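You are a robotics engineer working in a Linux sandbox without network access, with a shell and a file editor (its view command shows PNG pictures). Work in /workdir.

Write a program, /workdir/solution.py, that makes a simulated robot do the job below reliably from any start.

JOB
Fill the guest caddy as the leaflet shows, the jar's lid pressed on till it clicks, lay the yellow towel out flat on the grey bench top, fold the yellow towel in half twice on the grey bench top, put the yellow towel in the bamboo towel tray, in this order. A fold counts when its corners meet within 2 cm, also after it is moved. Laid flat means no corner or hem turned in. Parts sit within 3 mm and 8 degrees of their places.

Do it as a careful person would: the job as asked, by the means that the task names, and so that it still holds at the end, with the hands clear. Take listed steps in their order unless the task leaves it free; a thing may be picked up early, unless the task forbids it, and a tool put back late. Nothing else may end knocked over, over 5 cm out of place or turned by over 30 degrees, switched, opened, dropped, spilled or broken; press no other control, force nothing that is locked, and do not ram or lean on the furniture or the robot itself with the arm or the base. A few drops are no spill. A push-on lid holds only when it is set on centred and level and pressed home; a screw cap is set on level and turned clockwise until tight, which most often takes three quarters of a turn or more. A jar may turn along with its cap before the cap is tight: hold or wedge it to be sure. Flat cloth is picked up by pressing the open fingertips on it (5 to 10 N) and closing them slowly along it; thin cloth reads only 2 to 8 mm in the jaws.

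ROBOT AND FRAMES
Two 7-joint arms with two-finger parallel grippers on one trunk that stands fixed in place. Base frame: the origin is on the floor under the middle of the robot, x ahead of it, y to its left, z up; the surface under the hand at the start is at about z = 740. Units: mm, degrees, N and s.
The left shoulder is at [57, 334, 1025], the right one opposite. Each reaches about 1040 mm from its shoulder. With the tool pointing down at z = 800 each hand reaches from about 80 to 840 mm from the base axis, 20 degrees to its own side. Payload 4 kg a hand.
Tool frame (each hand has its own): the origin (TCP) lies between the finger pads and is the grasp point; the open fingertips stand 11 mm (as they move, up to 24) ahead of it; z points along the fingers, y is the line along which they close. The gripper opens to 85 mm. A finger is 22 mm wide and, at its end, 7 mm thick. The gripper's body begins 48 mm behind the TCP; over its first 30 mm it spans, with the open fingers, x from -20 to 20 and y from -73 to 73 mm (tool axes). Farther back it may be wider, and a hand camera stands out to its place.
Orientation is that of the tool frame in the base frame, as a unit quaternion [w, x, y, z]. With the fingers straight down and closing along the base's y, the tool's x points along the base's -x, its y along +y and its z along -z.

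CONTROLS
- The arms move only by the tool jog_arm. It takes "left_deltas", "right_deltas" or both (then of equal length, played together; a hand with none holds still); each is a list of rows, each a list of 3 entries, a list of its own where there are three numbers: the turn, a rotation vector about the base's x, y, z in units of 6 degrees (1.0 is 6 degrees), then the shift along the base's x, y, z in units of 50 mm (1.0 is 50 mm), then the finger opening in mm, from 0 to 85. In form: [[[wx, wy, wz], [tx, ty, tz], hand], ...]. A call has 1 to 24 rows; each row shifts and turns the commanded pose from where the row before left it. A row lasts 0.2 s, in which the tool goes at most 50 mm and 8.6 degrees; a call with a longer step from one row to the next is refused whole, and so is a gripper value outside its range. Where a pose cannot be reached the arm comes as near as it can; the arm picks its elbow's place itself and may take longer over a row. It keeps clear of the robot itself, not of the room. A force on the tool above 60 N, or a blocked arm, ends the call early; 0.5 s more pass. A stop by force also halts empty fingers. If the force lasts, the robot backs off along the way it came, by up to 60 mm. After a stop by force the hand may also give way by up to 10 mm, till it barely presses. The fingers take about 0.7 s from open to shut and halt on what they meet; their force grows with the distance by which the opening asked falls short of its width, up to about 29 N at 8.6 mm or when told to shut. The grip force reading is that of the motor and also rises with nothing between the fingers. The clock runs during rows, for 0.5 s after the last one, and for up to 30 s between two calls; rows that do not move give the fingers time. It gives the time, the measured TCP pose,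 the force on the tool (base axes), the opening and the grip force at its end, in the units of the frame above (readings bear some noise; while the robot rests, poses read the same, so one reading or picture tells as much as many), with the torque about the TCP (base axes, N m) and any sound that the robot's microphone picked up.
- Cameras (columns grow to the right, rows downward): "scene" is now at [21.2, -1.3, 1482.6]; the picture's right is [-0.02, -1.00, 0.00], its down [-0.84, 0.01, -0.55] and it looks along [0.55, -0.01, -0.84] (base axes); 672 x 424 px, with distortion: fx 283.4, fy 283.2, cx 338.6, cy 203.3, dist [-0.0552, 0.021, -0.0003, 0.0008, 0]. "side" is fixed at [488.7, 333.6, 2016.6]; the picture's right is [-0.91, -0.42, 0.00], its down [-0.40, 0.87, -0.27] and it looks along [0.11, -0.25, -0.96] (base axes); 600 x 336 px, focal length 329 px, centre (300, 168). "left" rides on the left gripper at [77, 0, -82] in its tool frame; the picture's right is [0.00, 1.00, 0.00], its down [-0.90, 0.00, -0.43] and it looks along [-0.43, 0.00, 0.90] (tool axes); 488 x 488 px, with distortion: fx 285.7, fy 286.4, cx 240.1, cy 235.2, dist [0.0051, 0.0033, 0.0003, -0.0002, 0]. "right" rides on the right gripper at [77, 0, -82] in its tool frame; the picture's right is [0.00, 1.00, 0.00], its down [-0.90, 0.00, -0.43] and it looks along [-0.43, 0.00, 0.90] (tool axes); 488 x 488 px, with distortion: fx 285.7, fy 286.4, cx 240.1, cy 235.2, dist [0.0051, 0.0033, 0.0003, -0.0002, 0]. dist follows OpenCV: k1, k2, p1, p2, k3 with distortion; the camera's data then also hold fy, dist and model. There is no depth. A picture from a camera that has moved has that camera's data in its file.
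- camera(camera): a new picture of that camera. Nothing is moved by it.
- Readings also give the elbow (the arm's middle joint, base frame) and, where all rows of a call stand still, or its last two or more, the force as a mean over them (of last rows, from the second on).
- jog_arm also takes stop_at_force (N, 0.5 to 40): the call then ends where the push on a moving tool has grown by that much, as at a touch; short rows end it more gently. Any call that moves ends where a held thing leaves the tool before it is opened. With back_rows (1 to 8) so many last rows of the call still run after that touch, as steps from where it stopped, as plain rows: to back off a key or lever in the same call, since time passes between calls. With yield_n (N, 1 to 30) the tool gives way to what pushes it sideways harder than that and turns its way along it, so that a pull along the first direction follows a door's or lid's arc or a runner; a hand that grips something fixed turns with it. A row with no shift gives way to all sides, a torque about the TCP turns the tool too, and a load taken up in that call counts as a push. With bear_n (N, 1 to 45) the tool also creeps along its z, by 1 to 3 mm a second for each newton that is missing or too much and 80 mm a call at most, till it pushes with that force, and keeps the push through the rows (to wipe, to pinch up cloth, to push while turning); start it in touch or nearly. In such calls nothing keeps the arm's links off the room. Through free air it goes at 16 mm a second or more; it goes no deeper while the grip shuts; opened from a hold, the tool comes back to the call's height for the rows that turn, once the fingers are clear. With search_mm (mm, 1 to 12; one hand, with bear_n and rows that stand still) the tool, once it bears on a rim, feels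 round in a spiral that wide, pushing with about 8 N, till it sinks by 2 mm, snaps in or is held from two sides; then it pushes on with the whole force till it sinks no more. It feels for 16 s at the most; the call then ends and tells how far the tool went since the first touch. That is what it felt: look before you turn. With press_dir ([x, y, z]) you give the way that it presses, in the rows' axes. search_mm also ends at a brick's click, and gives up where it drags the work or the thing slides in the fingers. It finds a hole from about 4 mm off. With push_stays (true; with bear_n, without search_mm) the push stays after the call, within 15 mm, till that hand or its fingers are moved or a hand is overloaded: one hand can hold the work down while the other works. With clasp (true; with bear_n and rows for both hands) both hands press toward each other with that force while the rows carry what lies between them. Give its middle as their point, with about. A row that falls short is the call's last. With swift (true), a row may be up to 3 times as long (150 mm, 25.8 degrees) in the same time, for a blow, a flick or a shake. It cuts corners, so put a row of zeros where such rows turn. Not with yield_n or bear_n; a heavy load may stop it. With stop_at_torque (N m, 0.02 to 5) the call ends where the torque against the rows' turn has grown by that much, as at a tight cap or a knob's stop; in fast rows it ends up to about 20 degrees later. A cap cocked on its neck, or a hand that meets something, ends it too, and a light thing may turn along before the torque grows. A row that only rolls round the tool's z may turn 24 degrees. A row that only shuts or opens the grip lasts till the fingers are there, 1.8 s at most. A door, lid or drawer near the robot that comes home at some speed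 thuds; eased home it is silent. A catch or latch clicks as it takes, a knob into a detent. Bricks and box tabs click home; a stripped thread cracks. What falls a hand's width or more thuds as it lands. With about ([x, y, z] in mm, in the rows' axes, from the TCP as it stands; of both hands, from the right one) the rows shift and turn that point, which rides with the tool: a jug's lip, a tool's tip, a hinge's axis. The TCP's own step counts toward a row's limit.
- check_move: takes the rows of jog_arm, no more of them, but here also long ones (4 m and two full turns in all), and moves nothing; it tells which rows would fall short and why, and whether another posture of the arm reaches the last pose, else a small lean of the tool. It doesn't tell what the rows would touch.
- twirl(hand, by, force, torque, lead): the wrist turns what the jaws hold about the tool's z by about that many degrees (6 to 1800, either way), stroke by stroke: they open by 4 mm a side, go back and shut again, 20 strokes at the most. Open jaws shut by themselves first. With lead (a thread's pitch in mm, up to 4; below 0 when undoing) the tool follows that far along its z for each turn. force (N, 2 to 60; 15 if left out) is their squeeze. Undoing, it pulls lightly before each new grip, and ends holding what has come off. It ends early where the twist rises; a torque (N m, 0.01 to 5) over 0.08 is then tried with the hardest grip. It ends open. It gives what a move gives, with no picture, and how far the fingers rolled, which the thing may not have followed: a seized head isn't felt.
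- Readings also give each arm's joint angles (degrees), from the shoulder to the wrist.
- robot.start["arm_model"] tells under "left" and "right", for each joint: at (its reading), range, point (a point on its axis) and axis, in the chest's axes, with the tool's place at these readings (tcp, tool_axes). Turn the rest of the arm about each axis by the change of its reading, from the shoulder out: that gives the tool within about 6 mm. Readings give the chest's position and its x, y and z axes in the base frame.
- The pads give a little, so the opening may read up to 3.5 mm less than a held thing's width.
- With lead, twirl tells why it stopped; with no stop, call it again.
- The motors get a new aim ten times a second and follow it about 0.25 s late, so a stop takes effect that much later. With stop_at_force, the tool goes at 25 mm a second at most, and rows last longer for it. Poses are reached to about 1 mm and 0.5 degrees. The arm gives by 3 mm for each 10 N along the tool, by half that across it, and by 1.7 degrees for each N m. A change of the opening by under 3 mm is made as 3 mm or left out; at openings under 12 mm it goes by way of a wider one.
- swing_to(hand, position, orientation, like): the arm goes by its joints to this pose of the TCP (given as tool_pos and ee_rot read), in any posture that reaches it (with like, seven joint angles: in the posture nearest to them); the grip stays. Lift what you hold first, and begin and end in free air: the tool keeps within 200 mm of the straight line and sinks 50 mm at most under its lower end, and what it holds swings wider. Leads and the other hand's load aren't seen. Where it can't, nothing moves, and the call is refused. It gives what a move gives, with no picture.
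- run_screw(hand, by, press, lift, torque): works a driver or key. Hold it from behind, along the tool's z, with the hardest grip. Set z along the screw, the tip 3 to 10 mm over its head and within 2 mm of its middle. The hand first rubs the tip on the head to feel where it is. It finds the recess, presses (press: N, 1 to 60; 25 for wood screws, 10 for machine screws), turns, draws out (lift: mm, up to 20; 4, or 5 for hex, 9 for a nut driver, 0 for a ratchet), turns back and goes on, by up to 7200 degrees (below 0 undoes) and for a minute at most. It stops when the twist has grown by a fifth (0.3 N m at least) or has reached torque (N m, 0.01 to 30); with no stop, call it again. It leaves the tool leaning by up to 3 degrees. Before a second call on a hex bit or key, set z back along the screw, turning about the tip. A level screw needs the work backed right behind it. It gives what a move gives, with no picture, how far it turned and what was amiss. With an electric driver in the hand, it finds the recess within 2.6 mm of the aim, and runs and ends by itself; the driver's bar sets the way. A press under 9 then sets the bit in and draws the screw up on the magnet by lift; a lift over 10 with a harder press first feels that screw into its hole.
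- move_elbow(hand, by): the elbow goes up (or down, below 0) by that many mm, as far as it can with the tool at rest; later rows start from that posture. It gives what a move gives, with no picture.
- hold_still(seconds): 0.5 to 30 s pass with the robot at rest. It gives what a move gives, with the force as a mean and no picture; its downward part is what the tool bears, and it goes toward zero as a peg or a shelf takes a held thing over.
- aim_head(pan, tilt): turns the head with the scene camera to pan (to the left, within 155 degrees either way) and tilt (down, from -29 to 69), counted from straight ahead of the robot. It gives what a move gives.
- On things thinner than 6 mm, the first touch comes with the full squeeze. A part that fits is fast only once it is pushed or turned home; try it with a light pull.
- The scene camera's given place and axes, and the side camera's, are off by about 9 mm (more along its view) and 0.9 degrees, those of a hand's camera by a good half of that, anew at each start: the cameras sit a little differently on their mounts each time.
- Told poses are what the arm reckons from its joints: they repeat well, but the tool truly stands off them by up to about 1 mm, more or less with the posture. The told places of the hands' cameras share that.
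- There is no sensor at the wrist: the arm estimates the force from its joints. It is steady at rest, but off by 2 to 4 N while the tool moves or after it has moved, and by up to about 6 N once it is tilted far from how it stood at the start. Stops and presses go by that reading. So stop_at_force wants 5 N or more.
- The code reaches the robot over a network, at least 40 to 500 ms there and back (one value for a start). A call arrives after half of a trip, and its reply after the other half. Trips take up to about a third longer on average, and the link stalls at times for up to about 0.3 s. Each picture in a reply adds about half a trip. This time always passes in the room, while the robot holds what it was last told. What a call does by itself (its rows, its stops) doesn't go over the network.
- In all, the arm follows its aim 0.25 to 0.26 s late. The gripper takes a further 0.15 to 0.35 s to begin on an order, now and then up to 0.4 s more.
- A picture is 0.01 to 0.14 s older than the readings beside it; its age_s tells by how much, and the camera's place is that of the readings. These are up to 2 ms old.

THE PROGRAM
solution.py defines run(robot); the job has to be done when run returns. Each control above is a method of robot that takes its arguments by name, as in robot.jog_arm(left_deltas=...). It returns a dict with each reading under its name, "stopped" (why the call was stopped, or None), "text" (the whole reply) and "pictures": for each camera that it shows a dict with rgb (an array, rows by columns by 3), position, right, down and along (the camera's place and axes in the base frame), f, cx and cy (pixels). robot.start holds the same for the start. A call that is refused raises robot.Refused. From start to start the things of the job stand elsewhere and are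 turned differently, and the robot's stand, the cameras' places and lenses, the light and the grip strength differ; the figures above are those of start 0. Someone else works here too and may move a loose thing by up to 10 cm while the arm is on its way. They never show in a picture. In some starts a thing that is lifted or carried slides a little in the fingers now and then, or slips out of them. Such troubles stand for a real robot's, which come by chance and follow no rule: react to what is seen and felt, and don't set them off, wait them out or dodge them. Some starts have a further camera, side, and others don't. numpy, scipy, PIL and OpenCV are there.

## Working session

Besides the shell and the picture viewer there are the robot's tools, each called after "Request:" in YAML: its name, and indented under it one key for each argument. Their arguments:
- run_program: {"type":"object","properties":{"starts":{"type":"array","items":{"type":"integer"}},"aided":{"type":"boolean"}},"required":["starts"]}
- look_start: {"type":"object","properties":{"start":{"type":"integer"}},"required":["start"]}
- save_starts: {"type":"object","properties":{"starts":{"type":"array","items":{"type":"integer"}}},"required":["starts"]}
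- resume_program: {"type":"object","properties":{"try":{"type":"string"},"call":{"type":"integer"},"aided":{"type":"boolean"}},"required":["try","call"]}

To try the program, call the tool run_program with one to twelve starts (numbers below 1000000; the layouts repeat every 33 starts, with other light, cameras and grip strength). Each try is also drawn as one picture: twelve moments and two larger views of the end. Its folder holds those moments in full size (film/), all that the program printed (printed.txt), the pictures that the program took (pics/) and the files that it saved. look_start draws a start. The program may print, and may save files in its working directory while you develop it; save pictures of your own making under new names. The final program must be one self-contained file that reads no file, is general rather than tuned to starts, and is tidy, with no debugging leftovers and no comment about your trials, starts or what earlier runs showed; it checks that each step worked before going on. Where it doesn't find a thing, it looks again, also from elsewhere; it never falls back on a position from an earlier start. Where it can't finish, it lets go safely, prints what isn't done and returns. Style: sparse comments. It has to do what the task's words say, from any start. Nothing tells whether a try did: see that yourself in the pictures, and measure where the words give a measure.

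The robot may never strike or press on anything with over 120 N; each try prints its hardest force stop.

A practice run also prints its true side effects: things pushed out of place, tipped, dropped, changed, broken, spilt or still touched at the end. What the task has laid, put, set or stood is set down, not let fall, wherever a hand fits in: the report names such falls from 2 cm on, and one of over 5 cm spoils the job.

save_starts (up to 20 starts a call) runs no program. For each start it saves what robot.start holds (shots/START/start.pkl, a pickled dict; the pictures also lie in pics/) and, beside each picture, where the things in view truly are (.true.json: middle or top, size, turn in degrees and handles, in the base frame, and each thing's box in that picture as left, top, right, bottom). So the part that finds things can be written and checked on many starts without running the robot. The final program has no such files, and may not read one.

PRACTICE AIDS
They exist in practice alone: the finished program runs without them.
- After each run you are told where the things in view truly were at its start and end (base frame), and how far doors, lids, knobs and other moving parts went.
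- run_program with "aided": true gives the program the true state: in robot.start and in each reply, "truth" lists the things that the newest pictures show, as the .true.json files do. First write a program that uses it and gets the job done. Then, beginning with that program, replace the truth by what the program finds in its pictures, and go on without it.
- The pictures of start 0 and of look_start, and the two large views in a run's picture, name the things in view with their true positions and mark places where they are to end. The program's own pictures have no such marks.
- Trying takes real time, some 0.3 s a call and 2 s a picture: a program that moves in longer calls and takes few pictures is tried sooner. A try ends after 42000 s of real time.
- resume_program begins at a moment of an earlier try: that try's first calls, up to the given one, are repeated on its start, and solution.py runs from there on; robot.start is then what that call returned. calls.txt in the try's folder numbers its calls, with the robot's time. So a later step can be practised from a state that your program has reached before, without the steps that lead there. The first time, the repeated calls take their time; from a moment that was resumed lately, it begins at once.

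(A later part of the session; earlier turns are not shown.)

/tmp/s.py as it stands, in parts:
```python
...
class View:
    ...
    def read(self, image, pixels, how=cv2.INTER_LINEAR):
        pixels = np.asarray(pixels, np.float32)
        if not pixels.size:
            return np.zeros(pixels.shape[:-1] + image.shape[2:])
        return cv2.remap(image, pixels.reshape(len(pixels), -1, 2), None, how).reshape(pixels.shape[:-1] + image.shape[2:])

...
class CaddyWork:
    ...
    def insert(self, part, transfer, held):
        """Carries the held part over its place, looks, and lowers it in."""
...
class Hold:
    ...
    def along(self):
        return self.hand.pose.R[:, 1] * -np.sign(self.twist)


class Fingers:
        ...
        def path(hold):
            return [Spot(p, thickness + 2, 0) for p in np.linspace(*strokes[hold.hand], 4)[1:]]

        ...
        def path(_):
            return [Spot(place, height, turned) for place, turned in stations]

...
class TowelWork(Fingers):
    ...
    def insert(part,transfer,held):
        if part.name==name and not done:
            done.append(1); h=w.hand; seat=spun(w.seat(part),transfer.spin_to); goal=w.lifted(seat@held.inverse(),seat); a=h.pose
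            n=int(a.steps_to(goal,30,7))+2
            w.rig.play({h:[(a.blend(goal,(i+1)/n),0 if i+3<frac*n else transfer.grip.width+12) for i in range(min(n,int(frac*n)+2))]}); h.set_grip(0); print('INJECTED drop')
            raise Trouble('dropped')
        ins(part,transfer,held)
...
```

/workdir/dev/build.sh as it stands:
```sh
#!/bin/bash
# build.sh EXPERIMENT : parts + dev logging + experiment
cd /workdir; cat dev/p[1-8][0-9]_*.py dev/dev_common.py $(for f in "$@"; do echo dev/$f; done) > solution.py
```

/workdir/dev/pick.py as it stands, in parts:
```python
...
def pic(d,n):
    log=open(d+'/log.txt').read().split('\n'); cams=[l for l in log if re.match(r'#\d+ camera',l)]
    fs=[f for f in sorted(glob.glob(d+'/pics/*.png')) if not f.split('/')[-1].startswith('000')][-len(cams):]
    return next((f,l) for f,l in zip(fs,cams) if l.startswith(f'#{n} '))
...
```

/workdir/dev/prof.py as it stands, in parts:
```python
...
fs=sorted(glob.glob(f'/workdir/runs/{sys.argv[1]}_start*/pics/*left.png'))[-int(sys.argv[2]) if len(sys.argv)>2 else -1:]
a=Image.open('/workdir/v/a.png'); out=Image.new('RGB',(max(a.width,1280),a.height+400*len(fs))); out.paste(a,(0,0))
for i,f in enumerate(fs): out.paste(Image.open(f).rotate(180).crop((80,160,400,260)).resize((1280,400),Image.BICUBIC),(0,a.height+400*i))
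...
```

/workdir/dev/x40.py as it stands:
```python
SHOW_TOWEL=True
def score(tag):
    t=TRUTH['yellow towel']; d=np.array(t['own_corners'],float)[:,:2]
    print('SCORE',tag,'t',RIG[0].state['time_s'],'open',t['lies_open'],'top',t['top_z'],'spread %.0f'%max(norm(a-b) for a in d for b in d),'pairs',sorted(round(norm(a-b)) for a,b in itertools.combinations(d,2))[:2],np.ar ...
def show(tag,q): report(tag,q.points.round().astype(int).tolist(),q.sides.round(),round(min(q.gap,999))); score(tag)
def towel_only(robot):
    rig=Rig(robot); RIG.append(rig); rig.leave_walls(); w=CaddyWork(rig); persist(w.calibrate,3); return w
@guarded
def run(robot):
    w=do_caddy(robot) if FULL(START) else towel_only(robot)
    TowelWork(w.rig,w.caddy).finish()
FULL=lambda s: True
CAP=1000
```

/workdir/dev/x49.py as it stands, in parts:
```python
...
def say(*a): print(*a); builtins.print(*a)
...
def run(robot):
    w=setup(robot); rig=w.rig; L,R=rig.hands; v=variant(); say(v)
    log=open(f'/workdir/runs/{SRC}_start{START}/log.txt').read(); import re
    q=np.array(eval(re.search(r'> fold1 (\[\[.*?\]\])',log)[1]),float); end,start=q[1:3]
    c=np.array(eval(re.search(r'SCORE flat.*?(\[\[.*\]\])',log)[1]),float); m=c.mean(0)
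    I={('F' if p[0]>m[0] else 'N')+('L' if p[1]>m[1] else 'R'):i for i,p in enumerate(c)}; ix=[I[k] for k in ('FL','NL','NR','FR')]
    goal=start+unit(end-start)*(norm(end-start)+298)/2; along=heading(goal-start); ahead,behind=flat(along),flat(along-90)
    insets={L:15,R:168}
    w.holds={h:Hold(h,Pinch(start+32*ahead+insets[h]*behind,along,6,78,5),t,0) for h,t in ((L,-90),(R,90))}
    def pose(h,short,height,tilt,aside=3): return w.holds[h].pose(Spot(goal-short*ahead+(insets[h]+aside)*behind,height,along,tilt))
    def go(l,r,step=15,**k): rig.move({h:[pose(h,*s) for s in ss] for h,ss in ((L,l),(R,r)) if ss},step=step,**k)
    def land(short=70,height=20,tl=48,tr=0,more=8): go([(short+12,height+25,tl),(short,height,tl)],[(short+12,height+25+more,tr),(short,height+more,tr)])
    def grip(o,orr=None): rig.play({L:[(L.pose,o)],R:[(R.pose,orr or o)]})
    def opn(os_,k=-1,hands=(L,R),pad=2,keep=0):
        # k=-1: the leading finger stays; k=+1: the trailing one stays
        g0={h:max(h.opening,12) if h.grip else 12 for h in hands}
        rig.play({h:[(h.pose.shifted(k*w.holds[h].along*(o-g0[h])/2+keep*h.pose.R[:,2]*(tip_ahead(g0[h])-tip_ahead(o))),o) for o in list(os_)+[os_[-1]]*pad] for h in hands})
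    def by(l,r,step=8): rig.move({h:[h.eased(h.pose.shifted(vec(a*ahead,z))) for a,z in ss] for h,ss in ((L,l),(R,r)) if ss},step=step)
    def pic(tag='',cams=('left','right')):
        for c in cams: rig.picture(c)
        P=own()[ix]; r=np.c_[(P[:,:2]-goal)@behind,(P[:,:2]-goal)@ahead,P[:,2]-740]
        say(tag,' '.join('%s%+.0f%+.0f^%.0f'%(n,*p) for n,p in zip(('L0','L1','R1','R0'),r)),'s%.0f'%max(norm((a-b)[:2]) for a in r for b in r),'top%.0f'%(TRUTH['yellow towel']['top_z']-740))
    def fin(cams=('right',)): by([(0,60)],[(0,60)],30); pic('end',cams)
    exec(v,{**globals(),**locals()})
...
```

Request:
resume_program:
  try: "062_start198"
  call: 102
  aided: true

```text
start 198: the program ran to its end; ended at 288 s after 22 calls; force stops 0; side effects: none; picture: runs/064_start198/film.png
truly, at the start (base frame, mm): walnut guest caddy middle [597.0, 142.0, 753.0], turned -128.0 degrees; green shampoo bottle middle [738.0, 417.0, 786.0], turned -87.0 degrees; yellow conditioner bottle middle [733.0, 507.0, 786.0], turned -87.0 degrees; blue shower gel bottle middle [740.0, 372.0, 786.0], turned -87.0 degrees; pink body milk bottle middle [735.0, 462.0, 786.0], turned -87.0 degrees; cotton pad jar middle [667.0, 501.0, 769.0], turned -173.0 degrees; white tumbler middle [669.0, 388.0, 785.0], turned -87.0 degrees; guest soap dish middle [532.0, 464.0, 754.0], turned -87.0 degrees; lavender soap bar middle [597.0, 475.0, 758.0], turned -87.0 degrees; wooden jar lid middle [599.0, 385.0, 754.0], turned -87.0 degrees; yellow towel middle [638.0, -74.0, 762.0], its own corners [[625.0, 11.0, 743.0], [557.0, -100.0, 752.0], [550.0, -215.0, 747.0], [670.0, 14.0, 776.0]], 25% lying open; grey bench top top [600.0, -10.0, 740.0], turned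 -90.0 degrees; bamboo towel tray top [630.0, -450.0, 746.0], turned -90.0 degrees; cream toiletries tray middle [632.0, 432.0, 746.0], turned -87.0 degrees; bamboo towel tray middle [630.0, -450.0, 754.0], turned -90.0 degrees
truly, at the end (base frame, mm): walnut guest caddy middle [597.0, 142.0, 753.0], turned -128.0 degrees; green shampoo bottle middle [738.0, 417.0, 786.0], turned -87.0 degrees; yellow conditioner bottle middle [733.0, 507.0, 786.0], turned -87.0 degrees; blue shower gel bottle middle [740.0, 372.0, 786.0], turned -87.0 degrees; pink body milk bottle middle [735.0, 462.0, 786.0], turned -87.0 degrees; cotton pad jar middle [667.0, 501.0, 769.0], turned -173.0 degrees; white tumbler middle [669.0, 388.0, 785.0], turned -87.0 degrees; guest soap dish middle [532.0, 464.0, 754.0], turned -87.0 degrees; lavender soap bar middle [597.0, 475.0, 758.0], turned -87.0 degrees; wooden jar lid middle [599.0, 385.0, 754.0], turned -87.0 degrees; yellow towel middle [460.0, -138.0, 756.0], its own corners [[428.0, -29.0, 743.0], [374.0, -107.0, 772.0], [392.0, -78.0, 784.0], [423.0, -18.0, 748.0]], 26% lying open; grey bench top top [600.0, -10.0, 740.0], turned -90.0 degrees; bamboo towel tray top [630.0, -450.0, 746.0], turned -90.0 degrees; bamboo towel tray middle [630.0, -450.0, 754.0], turned -90.0 degrees
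pic('a'); land(); pic('land'); opn((24,)); pic('24'); opn((36,48)); pic('48'); opn((60,70)); pic('70'); by([(45,32)],[(45,32)]); pic('sw1'); by([(25,13)],[(25,13)]); pic('sw2'); fin()
a L0+11-13^3 L1+0-6^8 R1+10-111^124 R0+17-124^107 s119 top136
land L0+10-15^3 L1-0-9^8 R1+13-49^51 R0+20-64^36 s59 top64
24 L0+9-17^3 L1-1-11^8 R1+12-57^60 R0+19-72^46 s64 top62
48 L0+9-17^3 L1-1-11^8 R1+9-75^60 R0+12-109^32 s99 top64
70 L0+9-17^3 L1-1-11^8 R1+9-77^53 R0+13-112^32 s102 top62
sw1 L0+9-17^3 L1-1-11^8 R1+10-78^44 R0+13-112^32 s102 top44
sw2 L0+9-17^3 L1-1-11^8 R1+10-78^44 R0+13-112^32 s102 top44
end L0+9-17^3 L1-1-11^8 R1+10-78^44 R0+13-112^32 s102 top44
```

```bash
cd /workdir; cat > dev/strip.py <<'E'
import cv2,numpy as np,glob,sys,re
# strip.py cols size x,y,w,h DIR... : this try's own hand pictures, left ones first
cols,sz=int(sys.argv[1]),int(sys.argv[2]); x,y,w,h=map(int,sys.argv[3].split(',')); rows=[]
for d in sys.argv[4:]:
    d=glob.glob(f'/workdir/runs/{d}*')[0]; n=len(re.findall(r'#\d+ camera',open(d+'/log.txt').read()))
    fs=[f for f in sorted(glob.glob(d+'/pics/*.png')) if not f.split('/')[-1].startswith('000')][-n:]
    for cam in ('left','right'):
        ims=[cv2.resize(cv2.imread(f)[y:y+h,x:x+w],(sz,sz*h//w),interpolation=cv2.INTER_CUBIC) for f in fs if cam in f]
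        for i,im in enumerate(ims): cv2.putText(im,f'{d.split("/")[-1][:3]} {cam} {i}',(3,12),0,.45,(0,0,255))
        while len(ims)%cols: ims.append(ims[0]*0)
        rows+=[np.hstack(ims[i:i+cols]) for i in range(0,len(ims),cols)]
cv2.imwrite('/workdir/v/a.png',np.vstack(rows))
E
python3 dev/strip.py 4 400 44,130,400,330 064
```

```text
(no output)
```

View /workdir/v/a.png

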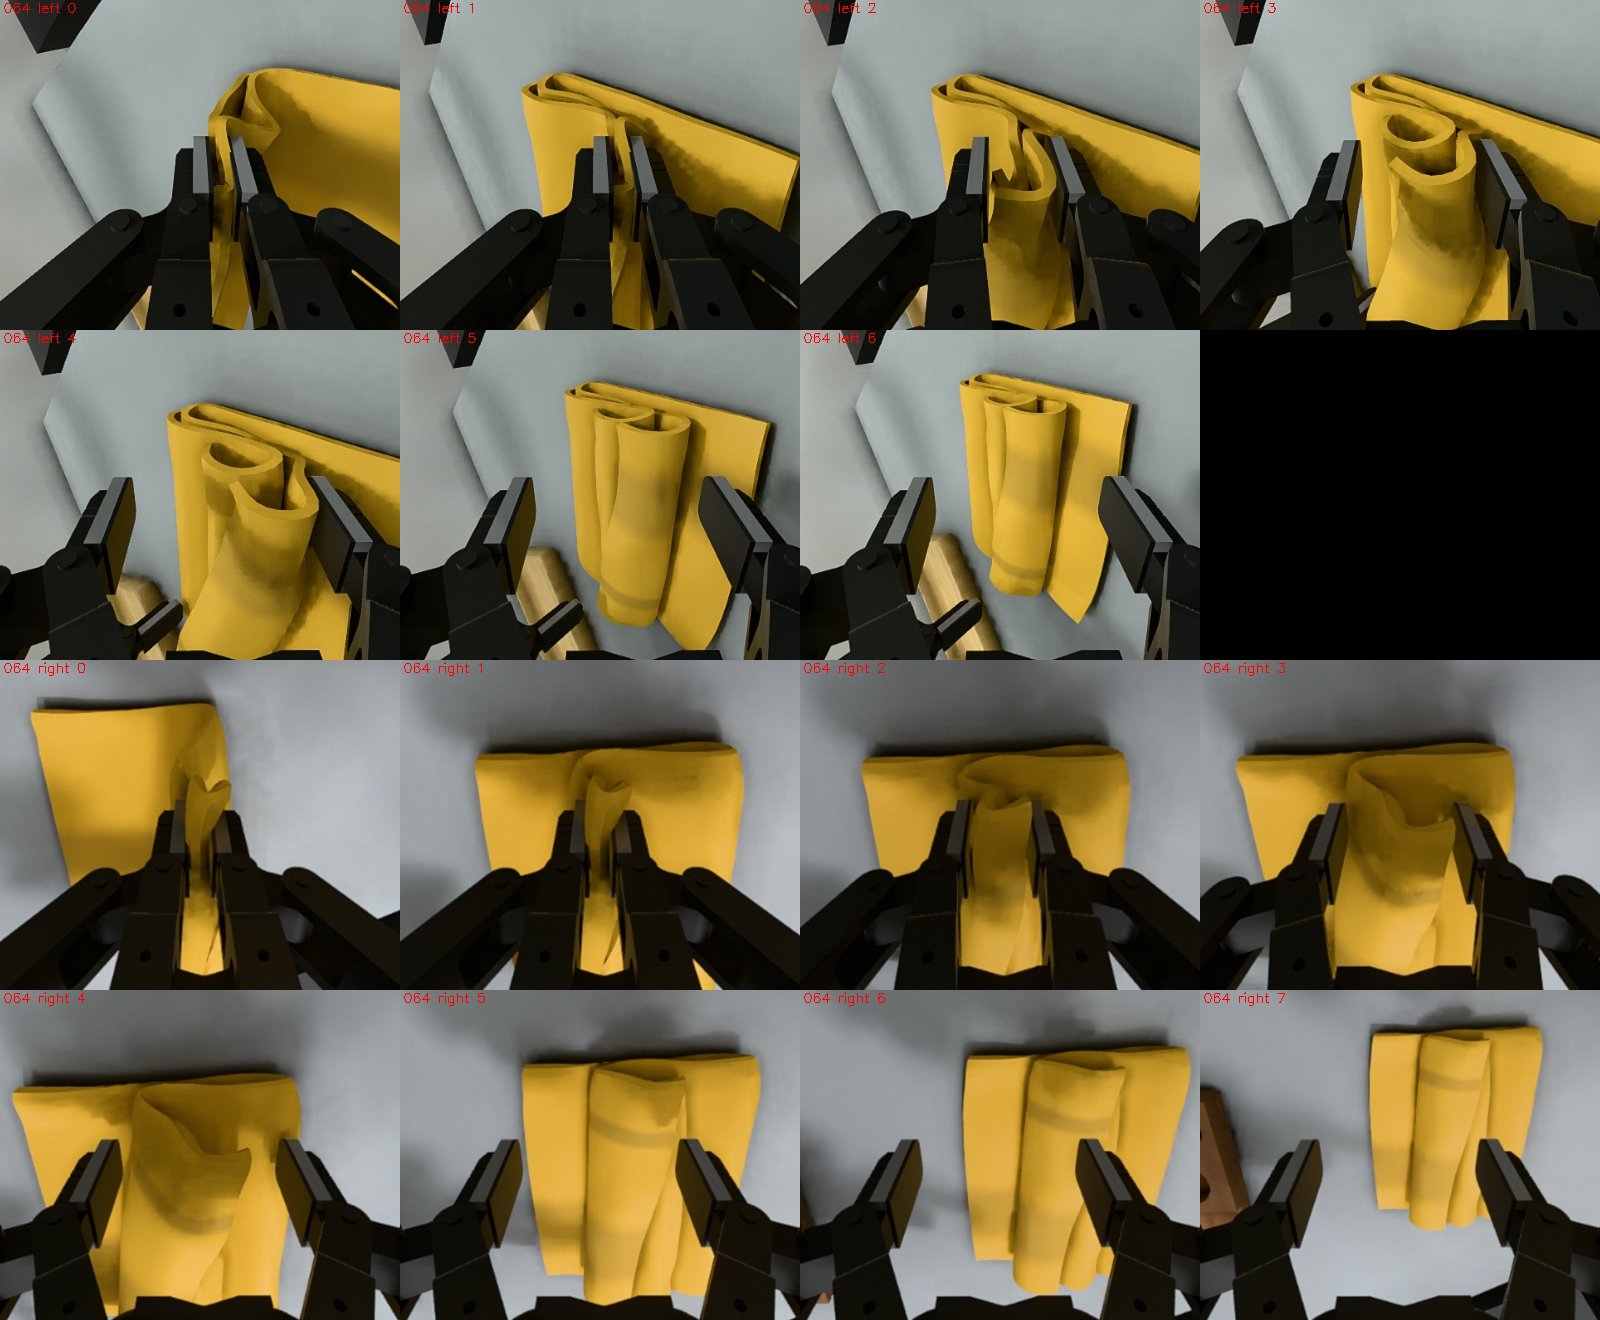

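```bash
cd /workdir; sed -i "s/def pic(tag='',cams=('left','right')):/def pic(tag='',cams=('left',)):/; s/def fin(cams=('right',))/def fin(cams=('left',))/" dev/x49.py; cat > dev/queue.txt <<'E'
land(tr=35); say(R.joints,np.degrees(np.arcsin(w.holds[R].along[2]))); opn((24,36,48,60,70)); pic('70'); by([(45,32),(70,45)],[(45,32),(70,45)]); fin()
land(); opn((24,36,48,60,70),k=1); pic('70'); by([(20,8),(45,30),(70,35)],[(20,8),(45,30),(70,35)]); fin()
land(tr=35); opn((24,36,48,60,70),k=0); pic('70'); by([(25,0),(50,20),(80,25)],[(25,0),(50,20),(80,25)]); fin()
E
dev/build.sh x8.py x40.py x49.py
```

```text
(no output)
```

Request:
resume_program:
  try: "062_start198"
  call: 102
  aided: true

```text
start 198: the program ran to its end; ended at 284 s after 6 calls; force stops 0; side effects: none; picture: runs/065_start198/film.png
truly, at the start (base frame, mm): walnut guest caddy middle [597.0, 142.0, 753.0], turned -128.0 degrees; green shampoo bottle middle [738.0, 417.0, 786.0], turned -87.0 degrees; yellow conditioner bottle middle [733.0, 507.0, 786.0], turned -87.0 degrees; blue shower gel bottle middle [740.0, 372.0, 786.0], turned -87.0 degrees; pink body milk bottle middle [735.0, 462.0, 786.0], turned -87.0 degrees; cotton pad jar middle [667.0, 501.0, 769.0], turned -173.0 degrees; white tumbler middle [669.0, 388.0, 785.0], turned -87.0 degrees; guest soap dish middle [532.0, 464.0, 754.0], turned -87.0 degrees; lavender soap bar middle [597.0, 475.0, 758.0], turned -87.0 degrees; wooden jar lid middle [599.0, 385.0, 754.0], turned -87.0 degrees; yellow towel middle [638.0, -74.0, 762.0], its own corners [[625.0, 11.0, 743.0], [557.0, -100.0, 752.0], [550.0, -215.0, 747.0], [670.0, 14.0, 776.0]], 25% lying open; grey bench top top [600.0, -10.0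, 740.0], turned -90.0 degrees; bamboo towel tray top [630.0, -450.0, 746.0], turned -90.0 degrees; cream toiletries tray middle [632.0, 432.0, 746.0], turned -87.0 degrees; bamboo towel tray middle [630.0, -450.0, 754.0], turned -90.0 degrees
truly, at the end (base frame, mm): walnut guest caddy middle [597.0, 142.0, 753.0], turned -128.0 degrees; green shampoo bottle middle [738.0, 417.0, 786.0], turned -87.0 degrees; yellow conditioner bottle middle [733.0, 507.0, 786.0], turned -87.0 degrees; blue shower gel bottle middle [740.0, 372.0, 786.0], turned -87.0 degrees; pink body milk bottle middle [735.0, 462.0, 786.0], turned -87.0 degrees; cotton pad jar middle [667.0, 501.0, 769.0], turned -173.0 degrees; white tumbler middle [669.0, 388.0, 785.0], turned -87.0 degrees; guest soap dish middle [532.0, 464.0, 754.0], turned -87.0 degrees; lavender soap bar middle [597.0, 475.0, 758.0], turned -87.0 degrees; wooden jar lid middle [599.0, 385.0, 754.0], turned -87.0 degrees; yellow towel middle [463.0, -131.0, 752.0], its own corners [[431.0, -27.0, 743.0], [426.0, -28.0, 764.0], [439.0, -14.0, 756.0], [427.0, -16.0, 748.0]], 27% lying open; grey bench top top [600.0, -10.0, 740.0], turned -90.0 degrees; bamboo towel tray top [630.0, -450.0, 746.0], turned -90.0 degrees; bamboo towel tray middle [630.0, -450.0, 754.0], turned -90.0 degrees; guest caddy leaflet middle [891.0, 176.0, 873.0], turned -90.0 degrees
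land(tr=35); say(R.joints,np.degrees(np.arcsin(w.holds[R].along[2]))); opn((24,36,48,60,70)); pic('70'); by([(45,32),(70,45)],[(45,32),(70,45)]); fin()
[ 34.9  66.2  17.2  53.    1.1  92.9 -60.4] -35.105630176477405
70 L0+11-13^3 L1+1-7^8 R1+24-28^72 R0+25-40^71 s41 top87
end L0+11-13^3 L1+1-7^8 R1+9+2^16 R0+7-17^24 s19 top34
```

Request:
resume_program:
  try: "062_start198"
  call: 102
  aided: true

```text
start 198: the program ran to its end; ended at 283 s after 6 calls; force stops 0; side effects: none; picture: runs/066_start198/film.png
truly, at the start (base frame, mm): walnut guest caddy middle [597.0, 142.0, 753.0], turned -128.0 degrees; green shampoo bottle middle [738.0, 417.0, 786.0], turned -87.0 degrees; yellow conditioner bottle middle [733.0, 507.0, 786.0], turned -87.0 degrees; blue shower gel bottle middle [740.0, 372.0, 786.0], turned -87.0 degrees; pink body milk bottle middle [735.0, 462.0, 786.0], turned -87.0 degrees; cotton pad jar middle [667.0, 501.0, 769.0], turned -173.0 degrees; white tumbler middle [669.0, 388.0, 785.0], turned -87.0 degrees; guest soap dish middle [532.0, 464.0, 754.0], turned -87.0 degrees; lavender soap bar middle [597.0, 475.0, 758.0], turned -87.0 degrees; wooden jar lid middle [599.0, 385.0, 754.0], turned -87.0 degrees; yellow towel middle [638.0, -74.0, 762.0], its own corners [[625.0, 11.0, 743.0], [557.0, -100.0, 752.0], [550.0, -215.0, 747.0], [670.0, 14.0, 776.0]], 25% lying open; grey bench top top [600.0, -10.0, 740.0], turned -90.0 degrees; bamboo towel tray top [630.0, -450.0, 746.0], turned -90.0 degrees; cream toiletries tray middle [632.0, 432.0, 746.0], turned -87.0 degrees; bamboo towel tray middle [630.0, -450.0, 754.0], turned -90.0 degrees
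truly, at the end (base frame, mm): walnut guest caddy middle [597.0, 142.0, 753.0], turned -128.0 degrees; green shampoo bottle middle [738.0, 417.0, 786.0], turned -87.0 degrees; yellow conditioner bottle middle [733.0, 507.0, 786.0], turned -87.0 degrees; blue shower gel bottle middle [740.0, 372.0, 786.0], turned -87.0 degrees; pink body milk bottle middle [735.0, 462.0, 786.0], turned -87.0 degrees; cotton pad jar middle [667.0, 501.0, 769.0], turned -173.0 degrees; white tumbler middle [669.0, 388.0, 785.0], turned -87.0 degrees; guest soap dish middle [532.0, 464.0, 754.0], turned -87.0 degrees; lavender soap bar middle [597.0, 475.0, 758.0], turned -87.0 degrees; wooden jar lid middle [599.0, 385.0, 754.0], turned -87.0 degrees; yellow towel middle [484.0, -87.0, 753.0], its own corners [[479.0, 19.0, 743.0], [479.0, 26.0, 764.0], [491.0, 35.0, 754.0], [480.0, 31.0, 748.0]], 28% lying open; grey bench top top [600.0, -10.0, 740.0], turned -90.0 degrees; bamboo towel tray top [630.0, -450.0, 746.0], turned -90.0 degrees; bamboo towel tray middle [630.0, -450.0, 754.0], turned -90.0 degrees; guest caddy leaflet middle [891.0, 176.0, 873.0], turned -90.0 degrees
land(); opn((24,36,48,60,70),k=1); pic('70'); by([(20,8),(45,30),(70,35)],[(20,8),(45,30),(70,35)]); fin()
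70 L0+15+5^2 L1+4+12^5 R1+22+8^51 R0+20+1^51 s19 top63
end L0+22+52^3 L1+15+62^8 R1+22+72^14 R0+17+58^24 s20 top35
```

Request:
resume_program:
  try: "062_start198"
  call: 102
  aided: true

```text
start 198: the program ran to its end; ended at 285 s after 6 calls; force stops 0; side effects: none; picture: runs/067_start198/film.png
truly, at the start (base frame, mm): walnut guest caddy middle [597.0, 142.0, 753.0], turned -128.0 degrees; green shampoo bottle middle [738.0, 417.0, 786.0], turned -87.0 degrees; yellow conditioner bottle middle [733.0, 507.0, 786.0], turned -87.0 degrees; blue shower gel bottle middle [740.0, 372.0, 786.0], turned -87.0 degrees; pink body milk bottle middle [735.0, 462.0, 786.0], turned -87.0 degrees; cotton pad jar middle [667.0, 501.0, 769.0], turned -173.0 degrees; white tumbler middle [669.0, 388.0, 785.0], turned -87.0 degrees; guest soap dish middle [532.0, 464.0, 754.0], turned -87.0 degrees; lavender soap bar middle [597.0, 475.0, 758.0], turned -87.0 degrees; wooden jar lid middle [599.0, 385.0, 754.0], turned -87.0 degrees; yellow towel middle [638.0, -74.0, 762.0], its own corners [[625.0, 11.0, 743.0], [557.0, -100.0, 752.0], [550.0, -215.0, 747.0], [670.0, 14.0, 776.0]], 25% lying open; grey bench top top [600.0, -10.0, 740.0], turned -90.0 degrees; bamboo towel tray top [630.0, -450.0, 746.0], turned -90.0 degrees; cream toiletries tray middle [632.0, 432.0, 746.0], turned -87.0 degrees; bamboo towel tray middle [630.0, -450.0, 754.0], turned -90.0 degrees
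truly, at the end (base frame, mm): walnut guest caddy middle [597.0, 142.0, 753.0], turned -128.0 degrees; green shampoo bottle middle [738.0, 417.0, 786.0], turned -87.0 degrees; yellow conditioner bottle middle [733.0, 507.0, 786.0], turned -87.0 degrees; blue shower gel bottle middle [740.0, 372.0, 786.0], turned -87.0 degrees; pink body milk bottle middle [735.0, 462.0, 786.0], turned -87.0 degrees; cotton pad jar middle [667.0, 501.0, 769.0], turned -173.0 degrees; white tumbler middle [669.0, 388.0, 785.0], turned -87.0 degrees; guest soap dish middle [532.0, 464.0, 754.0], turned -87.0 degrees; lavender soap bar middle [597.0, 475.0, 758.0], turned -87.0 degrees; wooden jar lid middle [599.0, 385.0, 754.0], turned -87.0 degrees; yellow towel middle [471.0, -106.0, 752.0], its own corners [[465.0, 4.0, 743.0], [459.0, 2.0, 764.0], [471.0, 13.0, 756.0], [464.0, 17.0, 748.0]], 28% lying open; grey bench top top [600.0, -10.0, 740.0], turned -90.0 degrees; bamboo towel tray top [630.0, -450.0, 746.0], turned -90.0 degrees; bamboo towel tray middle [630.0, -450.0, 754.0], turned -90.0 degrees; guest caddy leaflet middle [891.0, 176.0, 873.0], turned -90.0 degrees
land(tr=35); opn((24,36,48,60,70),k=0); pic('70'); by([(25,0),(50,20),(80,25)],[(25,0),(50,20),(80,25)]); fin()
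70 L0+13-0^3 L1+4+8^8 R1+25-5^52 R0+23-13^52 s28 top64
end L0+19+32^3 L1+11+42^8 R1+19+43^16 R0+16+27^24 s16 top39
```

```bash
cd /workdir; python3 dev/strip.py 6 266 44,100,400,360 065 066 067; python3 - <<'E'
import cv2,numpy as np
a=cv2.imread('/workdir/v/a.png'); h=a.shape[0]//3; cv2.imwrite('/workdir/v/a.png',np.hstack([a[i*h:(i+1)*h,:532] for i in range(3)]))
E
```

```text
(no output)
```

View /workdir/v/a.png

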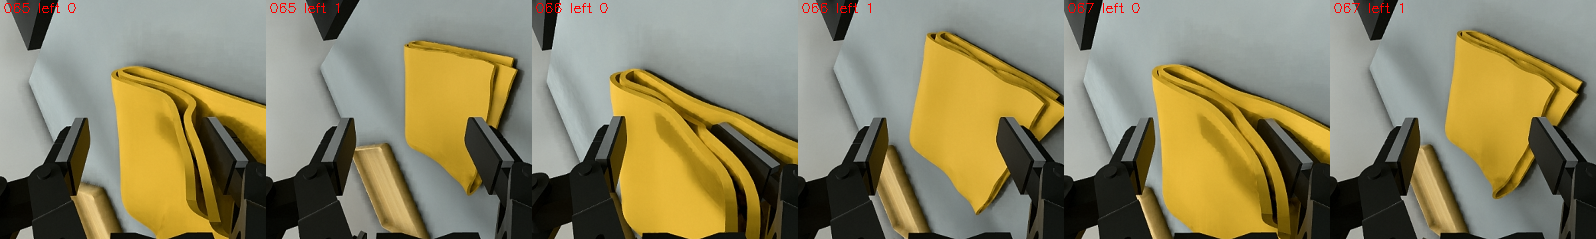

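```bash
cd /workdir; cat > dev/flatpics.py <<'E'
import cv2,numpy as np,re,sys
sys.path.insert(0,'/workdir/dev'); from pick import pic
ims=[]
for a in sys.argv[1:]:
    d='/workdir/runs/'+a.replace(':','_start'); log=open(d+'/log.txt').read()
    n=re.findall(r'#(\d+) camera',log.split('SCORE flat')[0])[-1]; f,l=pic(d,n); im=cv2.imread(f)[90:350,110:400]
    im=cv2.resize(im,(390,350),interpolation=cv2.INTER_CUBIC); cv2.putText(im,a,(3,12),0,.45,(0,0,255)); ims.append(im)
cv2.imwrite('/workdir/v/a.png',np.vstack([np.hstack(ims[i:i+4]) for i in range(0,len(ims),4)]))
E
python3 dev/flatpics.py 062:198 062:199 062:204 062:214 049:156 047:69 047:71 047:82
```

```text
(no output)
```

View /workdir/v/a.png

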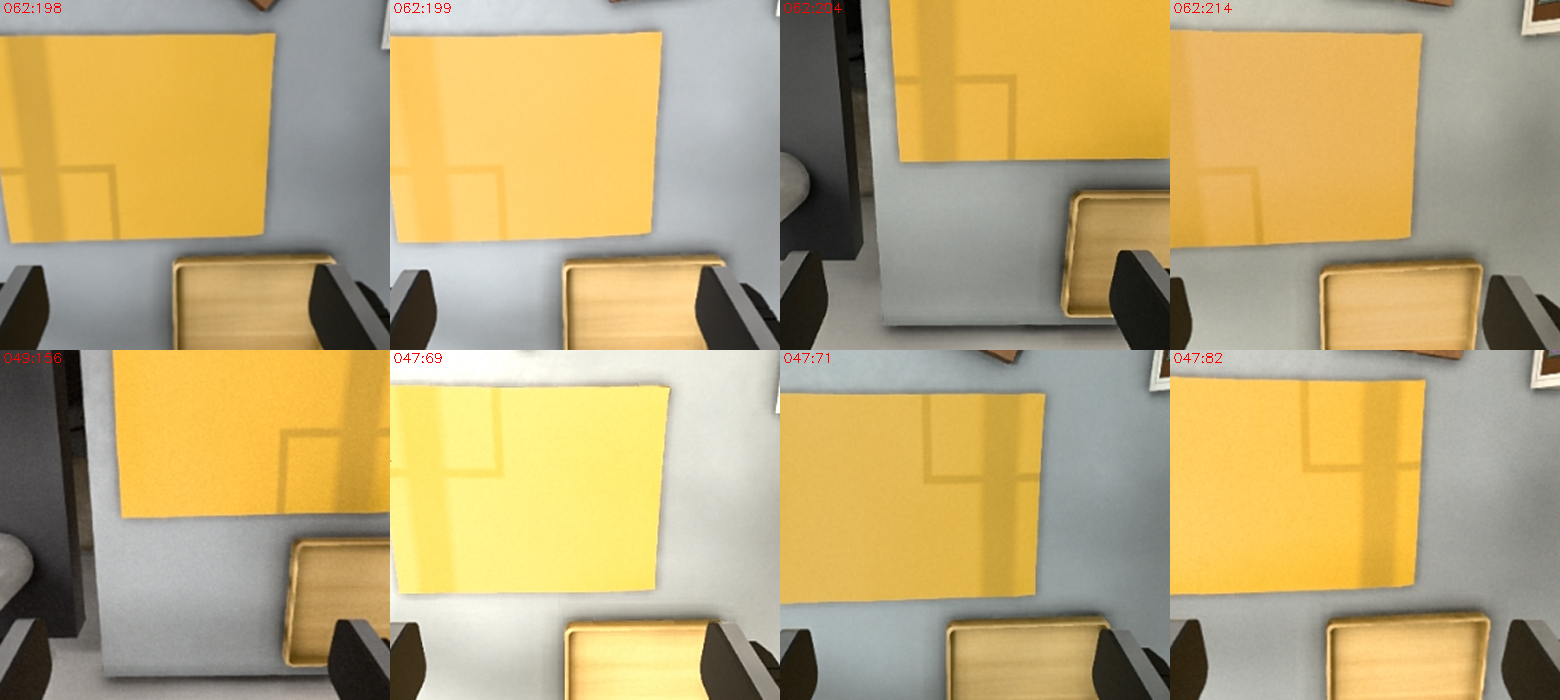

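```bash
cd /workdir; cat > dev/queue.txt <<'E'
land(short=55,tr=35); grip(16); opn((24,36,48,60,70)); by([(45,32),(70,45)],[(45,32),(70,45)]); pic()
land(short=85,tr=35); grip(16); opn((24,36,48,60,70)); by([(45,32),(70,45)],[(45,32),(70,45)]); pic()
go([(100,45,48),(80,14,48),(68,10,48)],[(100,50,35),(80,20,35),(68,16,35)]); grip(16); opn((24,36,48)); pic(); by([(20,10),(45,22),(70,30)],[(20,10),(45,22),(70,30)]); pic()
go([(82,45,20),(70,16,10)],[(82,50,15),(70,20,10)]); say(L.force,R.force); opn((24,36,48,60,70),k=1); pic(); by([(10,8),(40,30),(70,35)],[(10,8),(40,30),(70,35)]); pic()
E
```

```text
(no output)
```

Request:
resume_program:
  try: "062_start198"
  call: 102
  aided: true

```text
start 198: the program ran to its end; ended at 284 s after 5 calls; force stops 0; side effects: none; picture: runs/068_start198/film.png
truly, at the start (base frame, mm): walnut guest caddy middle [597.0, 142.0, 753.0], turned -128.0 degrees; green shampoo bottle middle [738.0, 417.0, 786.0], turned -87.0 degrees; yellow conditioner bottle middle [733.0, 507.0, 786.0], turned -87.0 degrees; blue shower gel bottle middle [740.0, 372.0, 786.0], turned -87.0 degrees; pink body milk bottle middle [735.0, 462.0, 786.0], turned -87.0 degrees; cotton pad jar middle [667.0, 501.0, 769.0], turned -173.0 degrees; white tumbler middle [669.0, 388.0, 785.0], turned -87.0 degrees; guest soap dish middle [532.0, 464.0, 754.0], turned -87.0 degrees; lavender soap bar middle [597.0, 475.0, 758.0], turned -87.0 degrees; wooden jar lid middle [599.0, 385.0, 754.0], turned -87.0 degrees; yellow towel middle [638.0, -74.0, 762.0], its own corners [[625.0, 11.0, 743.0], [557.0, -100.0, 752.0], [550.0, -215.0, 747.0], [670.0, 14.0, 776.0]], 25% lying open; grey bench top top [600.0, -10.0,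 740.0], turned -90.0 degrees; bamboo towel tray top [630.0, -450.0, 746.0], turned -90.0 degrees; cream toiletries tray middle [632.0, 432.0, 746.0], turned -87.0 degrees; bamboo towel tray middle [630.0, -450.0, 754.0], turned -90.0 degrees
truly, at the end (base frame, mm): walnut guest caddy middle [597.0, 142.0, 753.0], turned -128.0 degrees; green shampoo bottle middle [738.0, 417.0, 786.0], turned -87.0 degrees; yellow conditioner bottle middle [733.0, 507.0, 786.0], turned -87.0 degrees; blue shower gel bottle middle [740.0, 372.0, 786.0], turned -87.0 degrees; pink body milk bottle middle [735.0, 462.0, 786.0], turned -87.0 degrees; cotton pad jar middle [667.0, 501.0, 769.0], turned -173.0 degrees; white tumbler middle [669.0, 388.0, 785.0], turned -87.0 degrees; guest soap dish middle [532.0, 464.0, 754.0], turned -87.0 degrees; lavender soap bar middle [597.0, 475.0, 758.0], turned -87.0 degrees; wooden jar lid middle [599.0, 385.0, 754.0], turned -87.0 degrees; yellow towel middle [469.0, -123.0, 753.0], its own corners [[431.0, -27.0, 743.0], [440.0, -13.0, 763.0], [449.0, -1.0, 752.0], [427.0, -15.0, 747.0]], 28% lying open; grey bench top top [600.0, -10.0, 740.0], turned -90.0 degrees; bamboo towel tray top [630.0, -450.0, 746.0], turned -90.0 degrees; bamboo towel tray middle [630.0, -450.0, 754.0], turned -90.0 degrees; guest caddy leaflet middle [891.0, 176.0, 873.0], turned -90.0 degrees
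land(short=55,tr=35); grip(16); opn((24,36,48,60,70)); by([(45,32),(70,45)],[(45,32),(70,45)]); pic()
 L0+11-13^3 L1+0-6^7 R1+9+18^12 R0+9+3^23 s32 top36
```

Request:
resume_program:
  try: "062_start198"
  call: 102
  aided: true

```text
start 198: the program ran to its end; ended at 284 s after 5 calls; force stops 0; side effects: none; picture: runs/069_start198/film.png
truly, at the start (base frame, mm): walnut guest caddy middle [597.0, 142.0, 753.0], turned -128.0 degrees; green shampoo bottle middle [738.0, 417.0, 786.0], turned -87.0 degrees; yellow conditioner bottle middle [733.0, 507.0, 786.0], turned -87.0 degrees; blue shower gel bottle middle [740.0, 372.0, 786.0], turned -87.0 degrees; pink body milk bottle middle [735.0, 462.0, 786.0], turned -87.0 degrees; cotton pad jar middle [667.0, 501.0, 769.0], turned -173.0 degrees; white tumbler middle [669.0, 388.0, 785.0], turned -87.0 degrees; guest soap dish middle [532.0, 464.0, 754.0], turned -87.0 degrees; lavender soap bar middle [597.0, 475.0, 758.0], turned -87.0 degrees; wooden jar lid middle [599.0, 385.0, 754.0], turned -87.0 degrees; yellow towel middle [638.0, -74.0, 762.0], its own corners [[625.0, 11.0, 743.0], [557.0, -100.0, 752.0], [550.0, -215.0, 747.0], [670.0, 14.0, 776.0]], 25% lying open; grey bench top top [600.0, -10.0, 740.0], turned -90.0 degrees; bamboo towel tray top [630.0, -450.0, 746.0], turned -90.0 degrees; cream toiletries tray middle [632.0, 432.0, 746.0], turned -87.0 degrees; bamboo towel tray middle [630.0, -450.0, 754.0], turned -90.0 degrees
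truly, at the end (base frame, mm): walnut guest caddy middle [597.0, 142.0, 753.0], turned -128.0 degrees; green shampoo bottle middle [738.0, 417.0, 786.0], turned -87.0 degrees; yellow conditioner bottle middle [733.0, 507.0, 786.0], turned -87.0 degrees; blue shower gel bottle middle [740.0, 372.0, 786.0], turned -87.0 degrees; pink body milk bottle middle [735.0, 462.0, 786.0], turned -87.0 degrees; cotton pad jar middle [667.0, 501.0, 769.0], turned -173.0 degrees; white tumbler middle [669.0, 388.0, 785.0], turned -87.0 degrees; guest soap dish middle [532.0, 464.0, 754.0], turned -87.0 degrees; lavender soap bar middle [597.0, 475.0, 758.0], turned -87.0 degrees; wooden jar lid middle [599.0, 385.0, 754.0], turned -87.0 degrees; yellow towel middle [460.0, -134.0, 752.0], its own corners [[431.0, -27.0, 743.0], [417.0, -37.0, 765.0], [431.0, -22.0, 757.0], [426.0, -16.0, 748.0]], 28% lying open; grey bench top top [600.0, -10.0, 740.0], turned -90.0 degrees; bamboo towel tray top [630.0, -450.0, 746.0], turned -90.0 degrees; bamboo towel tray middle [630.0, -450.0, 754.0], turned -90.0 degrees
land(short=85,tr=35); grip(16); opn((24,36,48,60,70)); by([(45,32),(70,45)],[(45,32),(70,45)]); pic()
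 L0+11-13^3 L1-0-7^8 R1+8-9^17 R0+5-30^25 s23 top37
```

Request:
resume_program:
  try: "062_start198"
  call: 102
  aided: true

```text
start 198: the program ran to its end; ended at 283 s after 6 calls; force stops 0; side effects: none; picture: runs/070_start198/film.png
truly, at the start (base frame, mm): walnut guest caddy middle [597.0, 142.0, 753.0], turned -128.0 degrees; green shampoo bottle middle [738.0, 417.0, 786.0], turned -87.0 degrees; yellow conditioner bottle middle [733.0, 507.0, 786.0], turned -87.0 degrees; blue shower gel bottle middle [740.0, 372.0, 786.0], turned -87.0 degrees; pink body milk bottle middle [735.0, 462.0, 786.0], turned -87.0 degrees; cotton pad jar middle [667.0, 501.0, 769.0], turned -173.0 degrees; white tumbler middle [669.0, 388.0, 785.0], turned -87.0 degrees; guest soap dish middle [532.0, 464.0, 754.0], turned -87.0 degrees; lavender soap bar middle [597.0, 475.0, 758.0], turned -87.0 degrees; wooden jar lid middle [599.0, 385.0, 754.0], turned -87.0 degrees; yellow towel middle [638.0, -74.0, 762.0], its own corners [[625.0, 11.0, 743.0], [557.0, -100.0, 752.0], [550.0, -215.0, 747.0], [670.0, 14.0, 776.0]], 25% lying open; grey bench top top [600.0, -10.0, 740.0], turned -90.0 degrees; bamboo towel tray top [630.0, -450.0, 746.0], turned -90.0 degrees; cream toiletries tray middle [632.0, 432.0, 746.0], turned -87.0 degrees; bamboo towel tray middle [630.0, -450.0, 754.0], turned -90.0 degrees
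truly, at the end (base frame, mm): walnut guest caddy middle [597.0, 142.0, 753.0], turned -128.0 degrees; green shampoo bottle middle [738.0, 417.0, 786.0], turned -87.0 degrees; yellow conditioner bottle middle [733.0, 507.0, 786.0], turned -87.0 degrees; blue shower gel bottle middle [740.0, 372.0, 786.0], turned -87.0 degrees; pink body milk bottle middle [735.0, 462.0, 786.0], turned -87.0 degrees; cotton pad jar middle [667.0, 501.0, 769.0], turned -173.0 degrees; white tumbler middle [669.0, 388.0, 785.0], turned -87.0 degrees; guest soap dish middle [532.0, 464.0, 754.0], turned -87.0 degrees; lavender soap bar middle [597.0, 475.0, 758.0], turned -87.0 degrees; wooden jar lid middle [599.0, 385.0, 754.0], turned -87.0 degrees; yellow towel middle [464.0, -130.0, 752.0], its own corners [[445.0, -21.0, 743.0], [429.0, -28.0, 765.0], [438.0, -18.0, 755.0], [441.0, -9.0, 748.0]], 28% lying open; grey bench top top [600.0, -10.0, 740.0], turned -90.0 degrees; bamboo towel tray top [630.0, -450.0, 746.0], turned -90.0 degrees; bamboo towel tray middle [630.0, -450.0, 754.0], turned -90.0 degrees; guest caddy leaflet middle [891.0, 176.0, 873.0], turned -90.0 degrees
go([(100,45,48),(80,14,48),(68,10,48)],[(100,50,35),(80,20,35),(68,16,35)]); grip(16); opn((24,36,48)); pic(); by([(20,10),(45,22),(70,30)],[(20,10),(45,22),(70,30)]); pic()
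 L0+17-1^3 L1+8+6^8 R1+20-24^56 R0+23-30^58 s39 top69
 L0+18-0^3 L1+8+7^8 R1+11-2^15 R0+10-15^25 s22 top35
```

Request:
resume_program:
  try: "062_start198"
  call: 102
  aided: true

```text
start 198: the program ran to its end; ended at 283 s after 5 calls; force stops 0; side effects: none; picture: runs/071_start198/film.png
truly, at the start (base frame, mm): walnut guest caddy middle [597.0, 142.0, 753.0], turned -128.0 degrees; green shampoo bottle middle [738.0, 417.0, 786.0], turned -87.0 degrees; yellow conditioner bottle middle [733.0, 507.0, 786.0], turned -87.0 degrees; blue shower gel bottle middle [740.0, 372.0, 786.0], turned -87.0 degrees; pink body milk bottle middle [735.0, 462.0, 786.0], turned -87.0 degrees; cotton pad jar middle [667.0, 501.0, 769.0], turned -173.0 degrees; white tumbler middle [669.0, 388.0, 785.0], turned -87.0 degrees; guest soap dish middle [532.0, 464.0, 754.0], turned -87.0 degrees; lavender soap bar middle [597.0, 475.0, 758.0], turned -87.0 degrees; wooden jar lid middle [599.0, 385.0, 754.0], turned -87.0 degrees; yellow towel middle [638.0, -74.0, 762.0], its own corners [[625.0, 11.0, 743.0], [557.0, -100.0, 752.0], [550.0, -215.0, 747.0], [670.0, 14.0, 776.0]], 25% lying open; grey bench top top [600.0, -10.0, 740.0], turned -90.0 degrees; bamboo towel tray top [630.0, -450.0, 746.0], turned -90.0 degrees; cream toiletries tray middle [632.0, 432.0, 746.0], turned -87.0 degrees; bamboo towel tray middle [630.0, -450.0, 754.0], turned -90.0 degrees
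truly, at the end (base frame, mm): walnut guest caddy middle [597.0, 142.0, 753.0], turned -128.0 degrees; green shampoo bottle middle [738.0, 417.0, 786.0], turned -87.0 degrees; yellow conditioner bottle middle [733.0, 507.0, 786.0], turned -87.0 degrees; blue shower gel bottle middle [740.0, 372.0, 786.0], turned -87.0 degrees; pink body milk bottle middle [735.0, 462.0, 786.0], turned -87.0 degrees; cotton pad jar middle [667.0, 501.0, 769.0], turned -173.0 degrees; white tumbler middle [669.0, 388.0, 785.0], turned -87.0 degrees; guest soap dish middle [532.0, 464.0, 754.0], turned -87.0 degrees; lavender soap bar middle [597.0, 475.0, 758.0], turned -87.0 degrees; wooden jar lid middle [599.0, 385.0, 754.0], turned -87.0 degrees; yellow towel middle [466.0, -130.0, 754.0], its own corners [[422.0, -35.0, 743.0], [421.0, -40.0, 771.0], [425.0, -18.0, 755.0], [417.0, -24.0, 747.0]], 27% lying open; grey bench top top [600.0, -10.0, 740.0], turned -90.0 degrees; bamboo towel tray top [630.0, -450.0, 746.0], turned -90.0 degrees; bamboo towel tray middle [630.0, -450.0, 754.0], turned -90.0 degrees; guest caddy leaflet middle [891.0, 176.0, 873.0], turned -90.0 degrees
go([(82,45,20),(70,16,10)],[(82,50,15),(70,20,10)]); say(L.force,R.force); opn((24,36,48,60,70),k=1); pic(); by([(10,8),(40,30),(70,35)],[(10,8),(40,30),(70,35)]); pic()
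[-0.2  0.1  3.1] [-4.1  1.   1.4]
 L0+8-25^3 L1-3-21^7 R1+1-12^22 R0+14-37^36 s28 top52
 L0+8-25^3 L1-2-19^7 R1+0-10^15 R0+10-30^31 s22 top44
```

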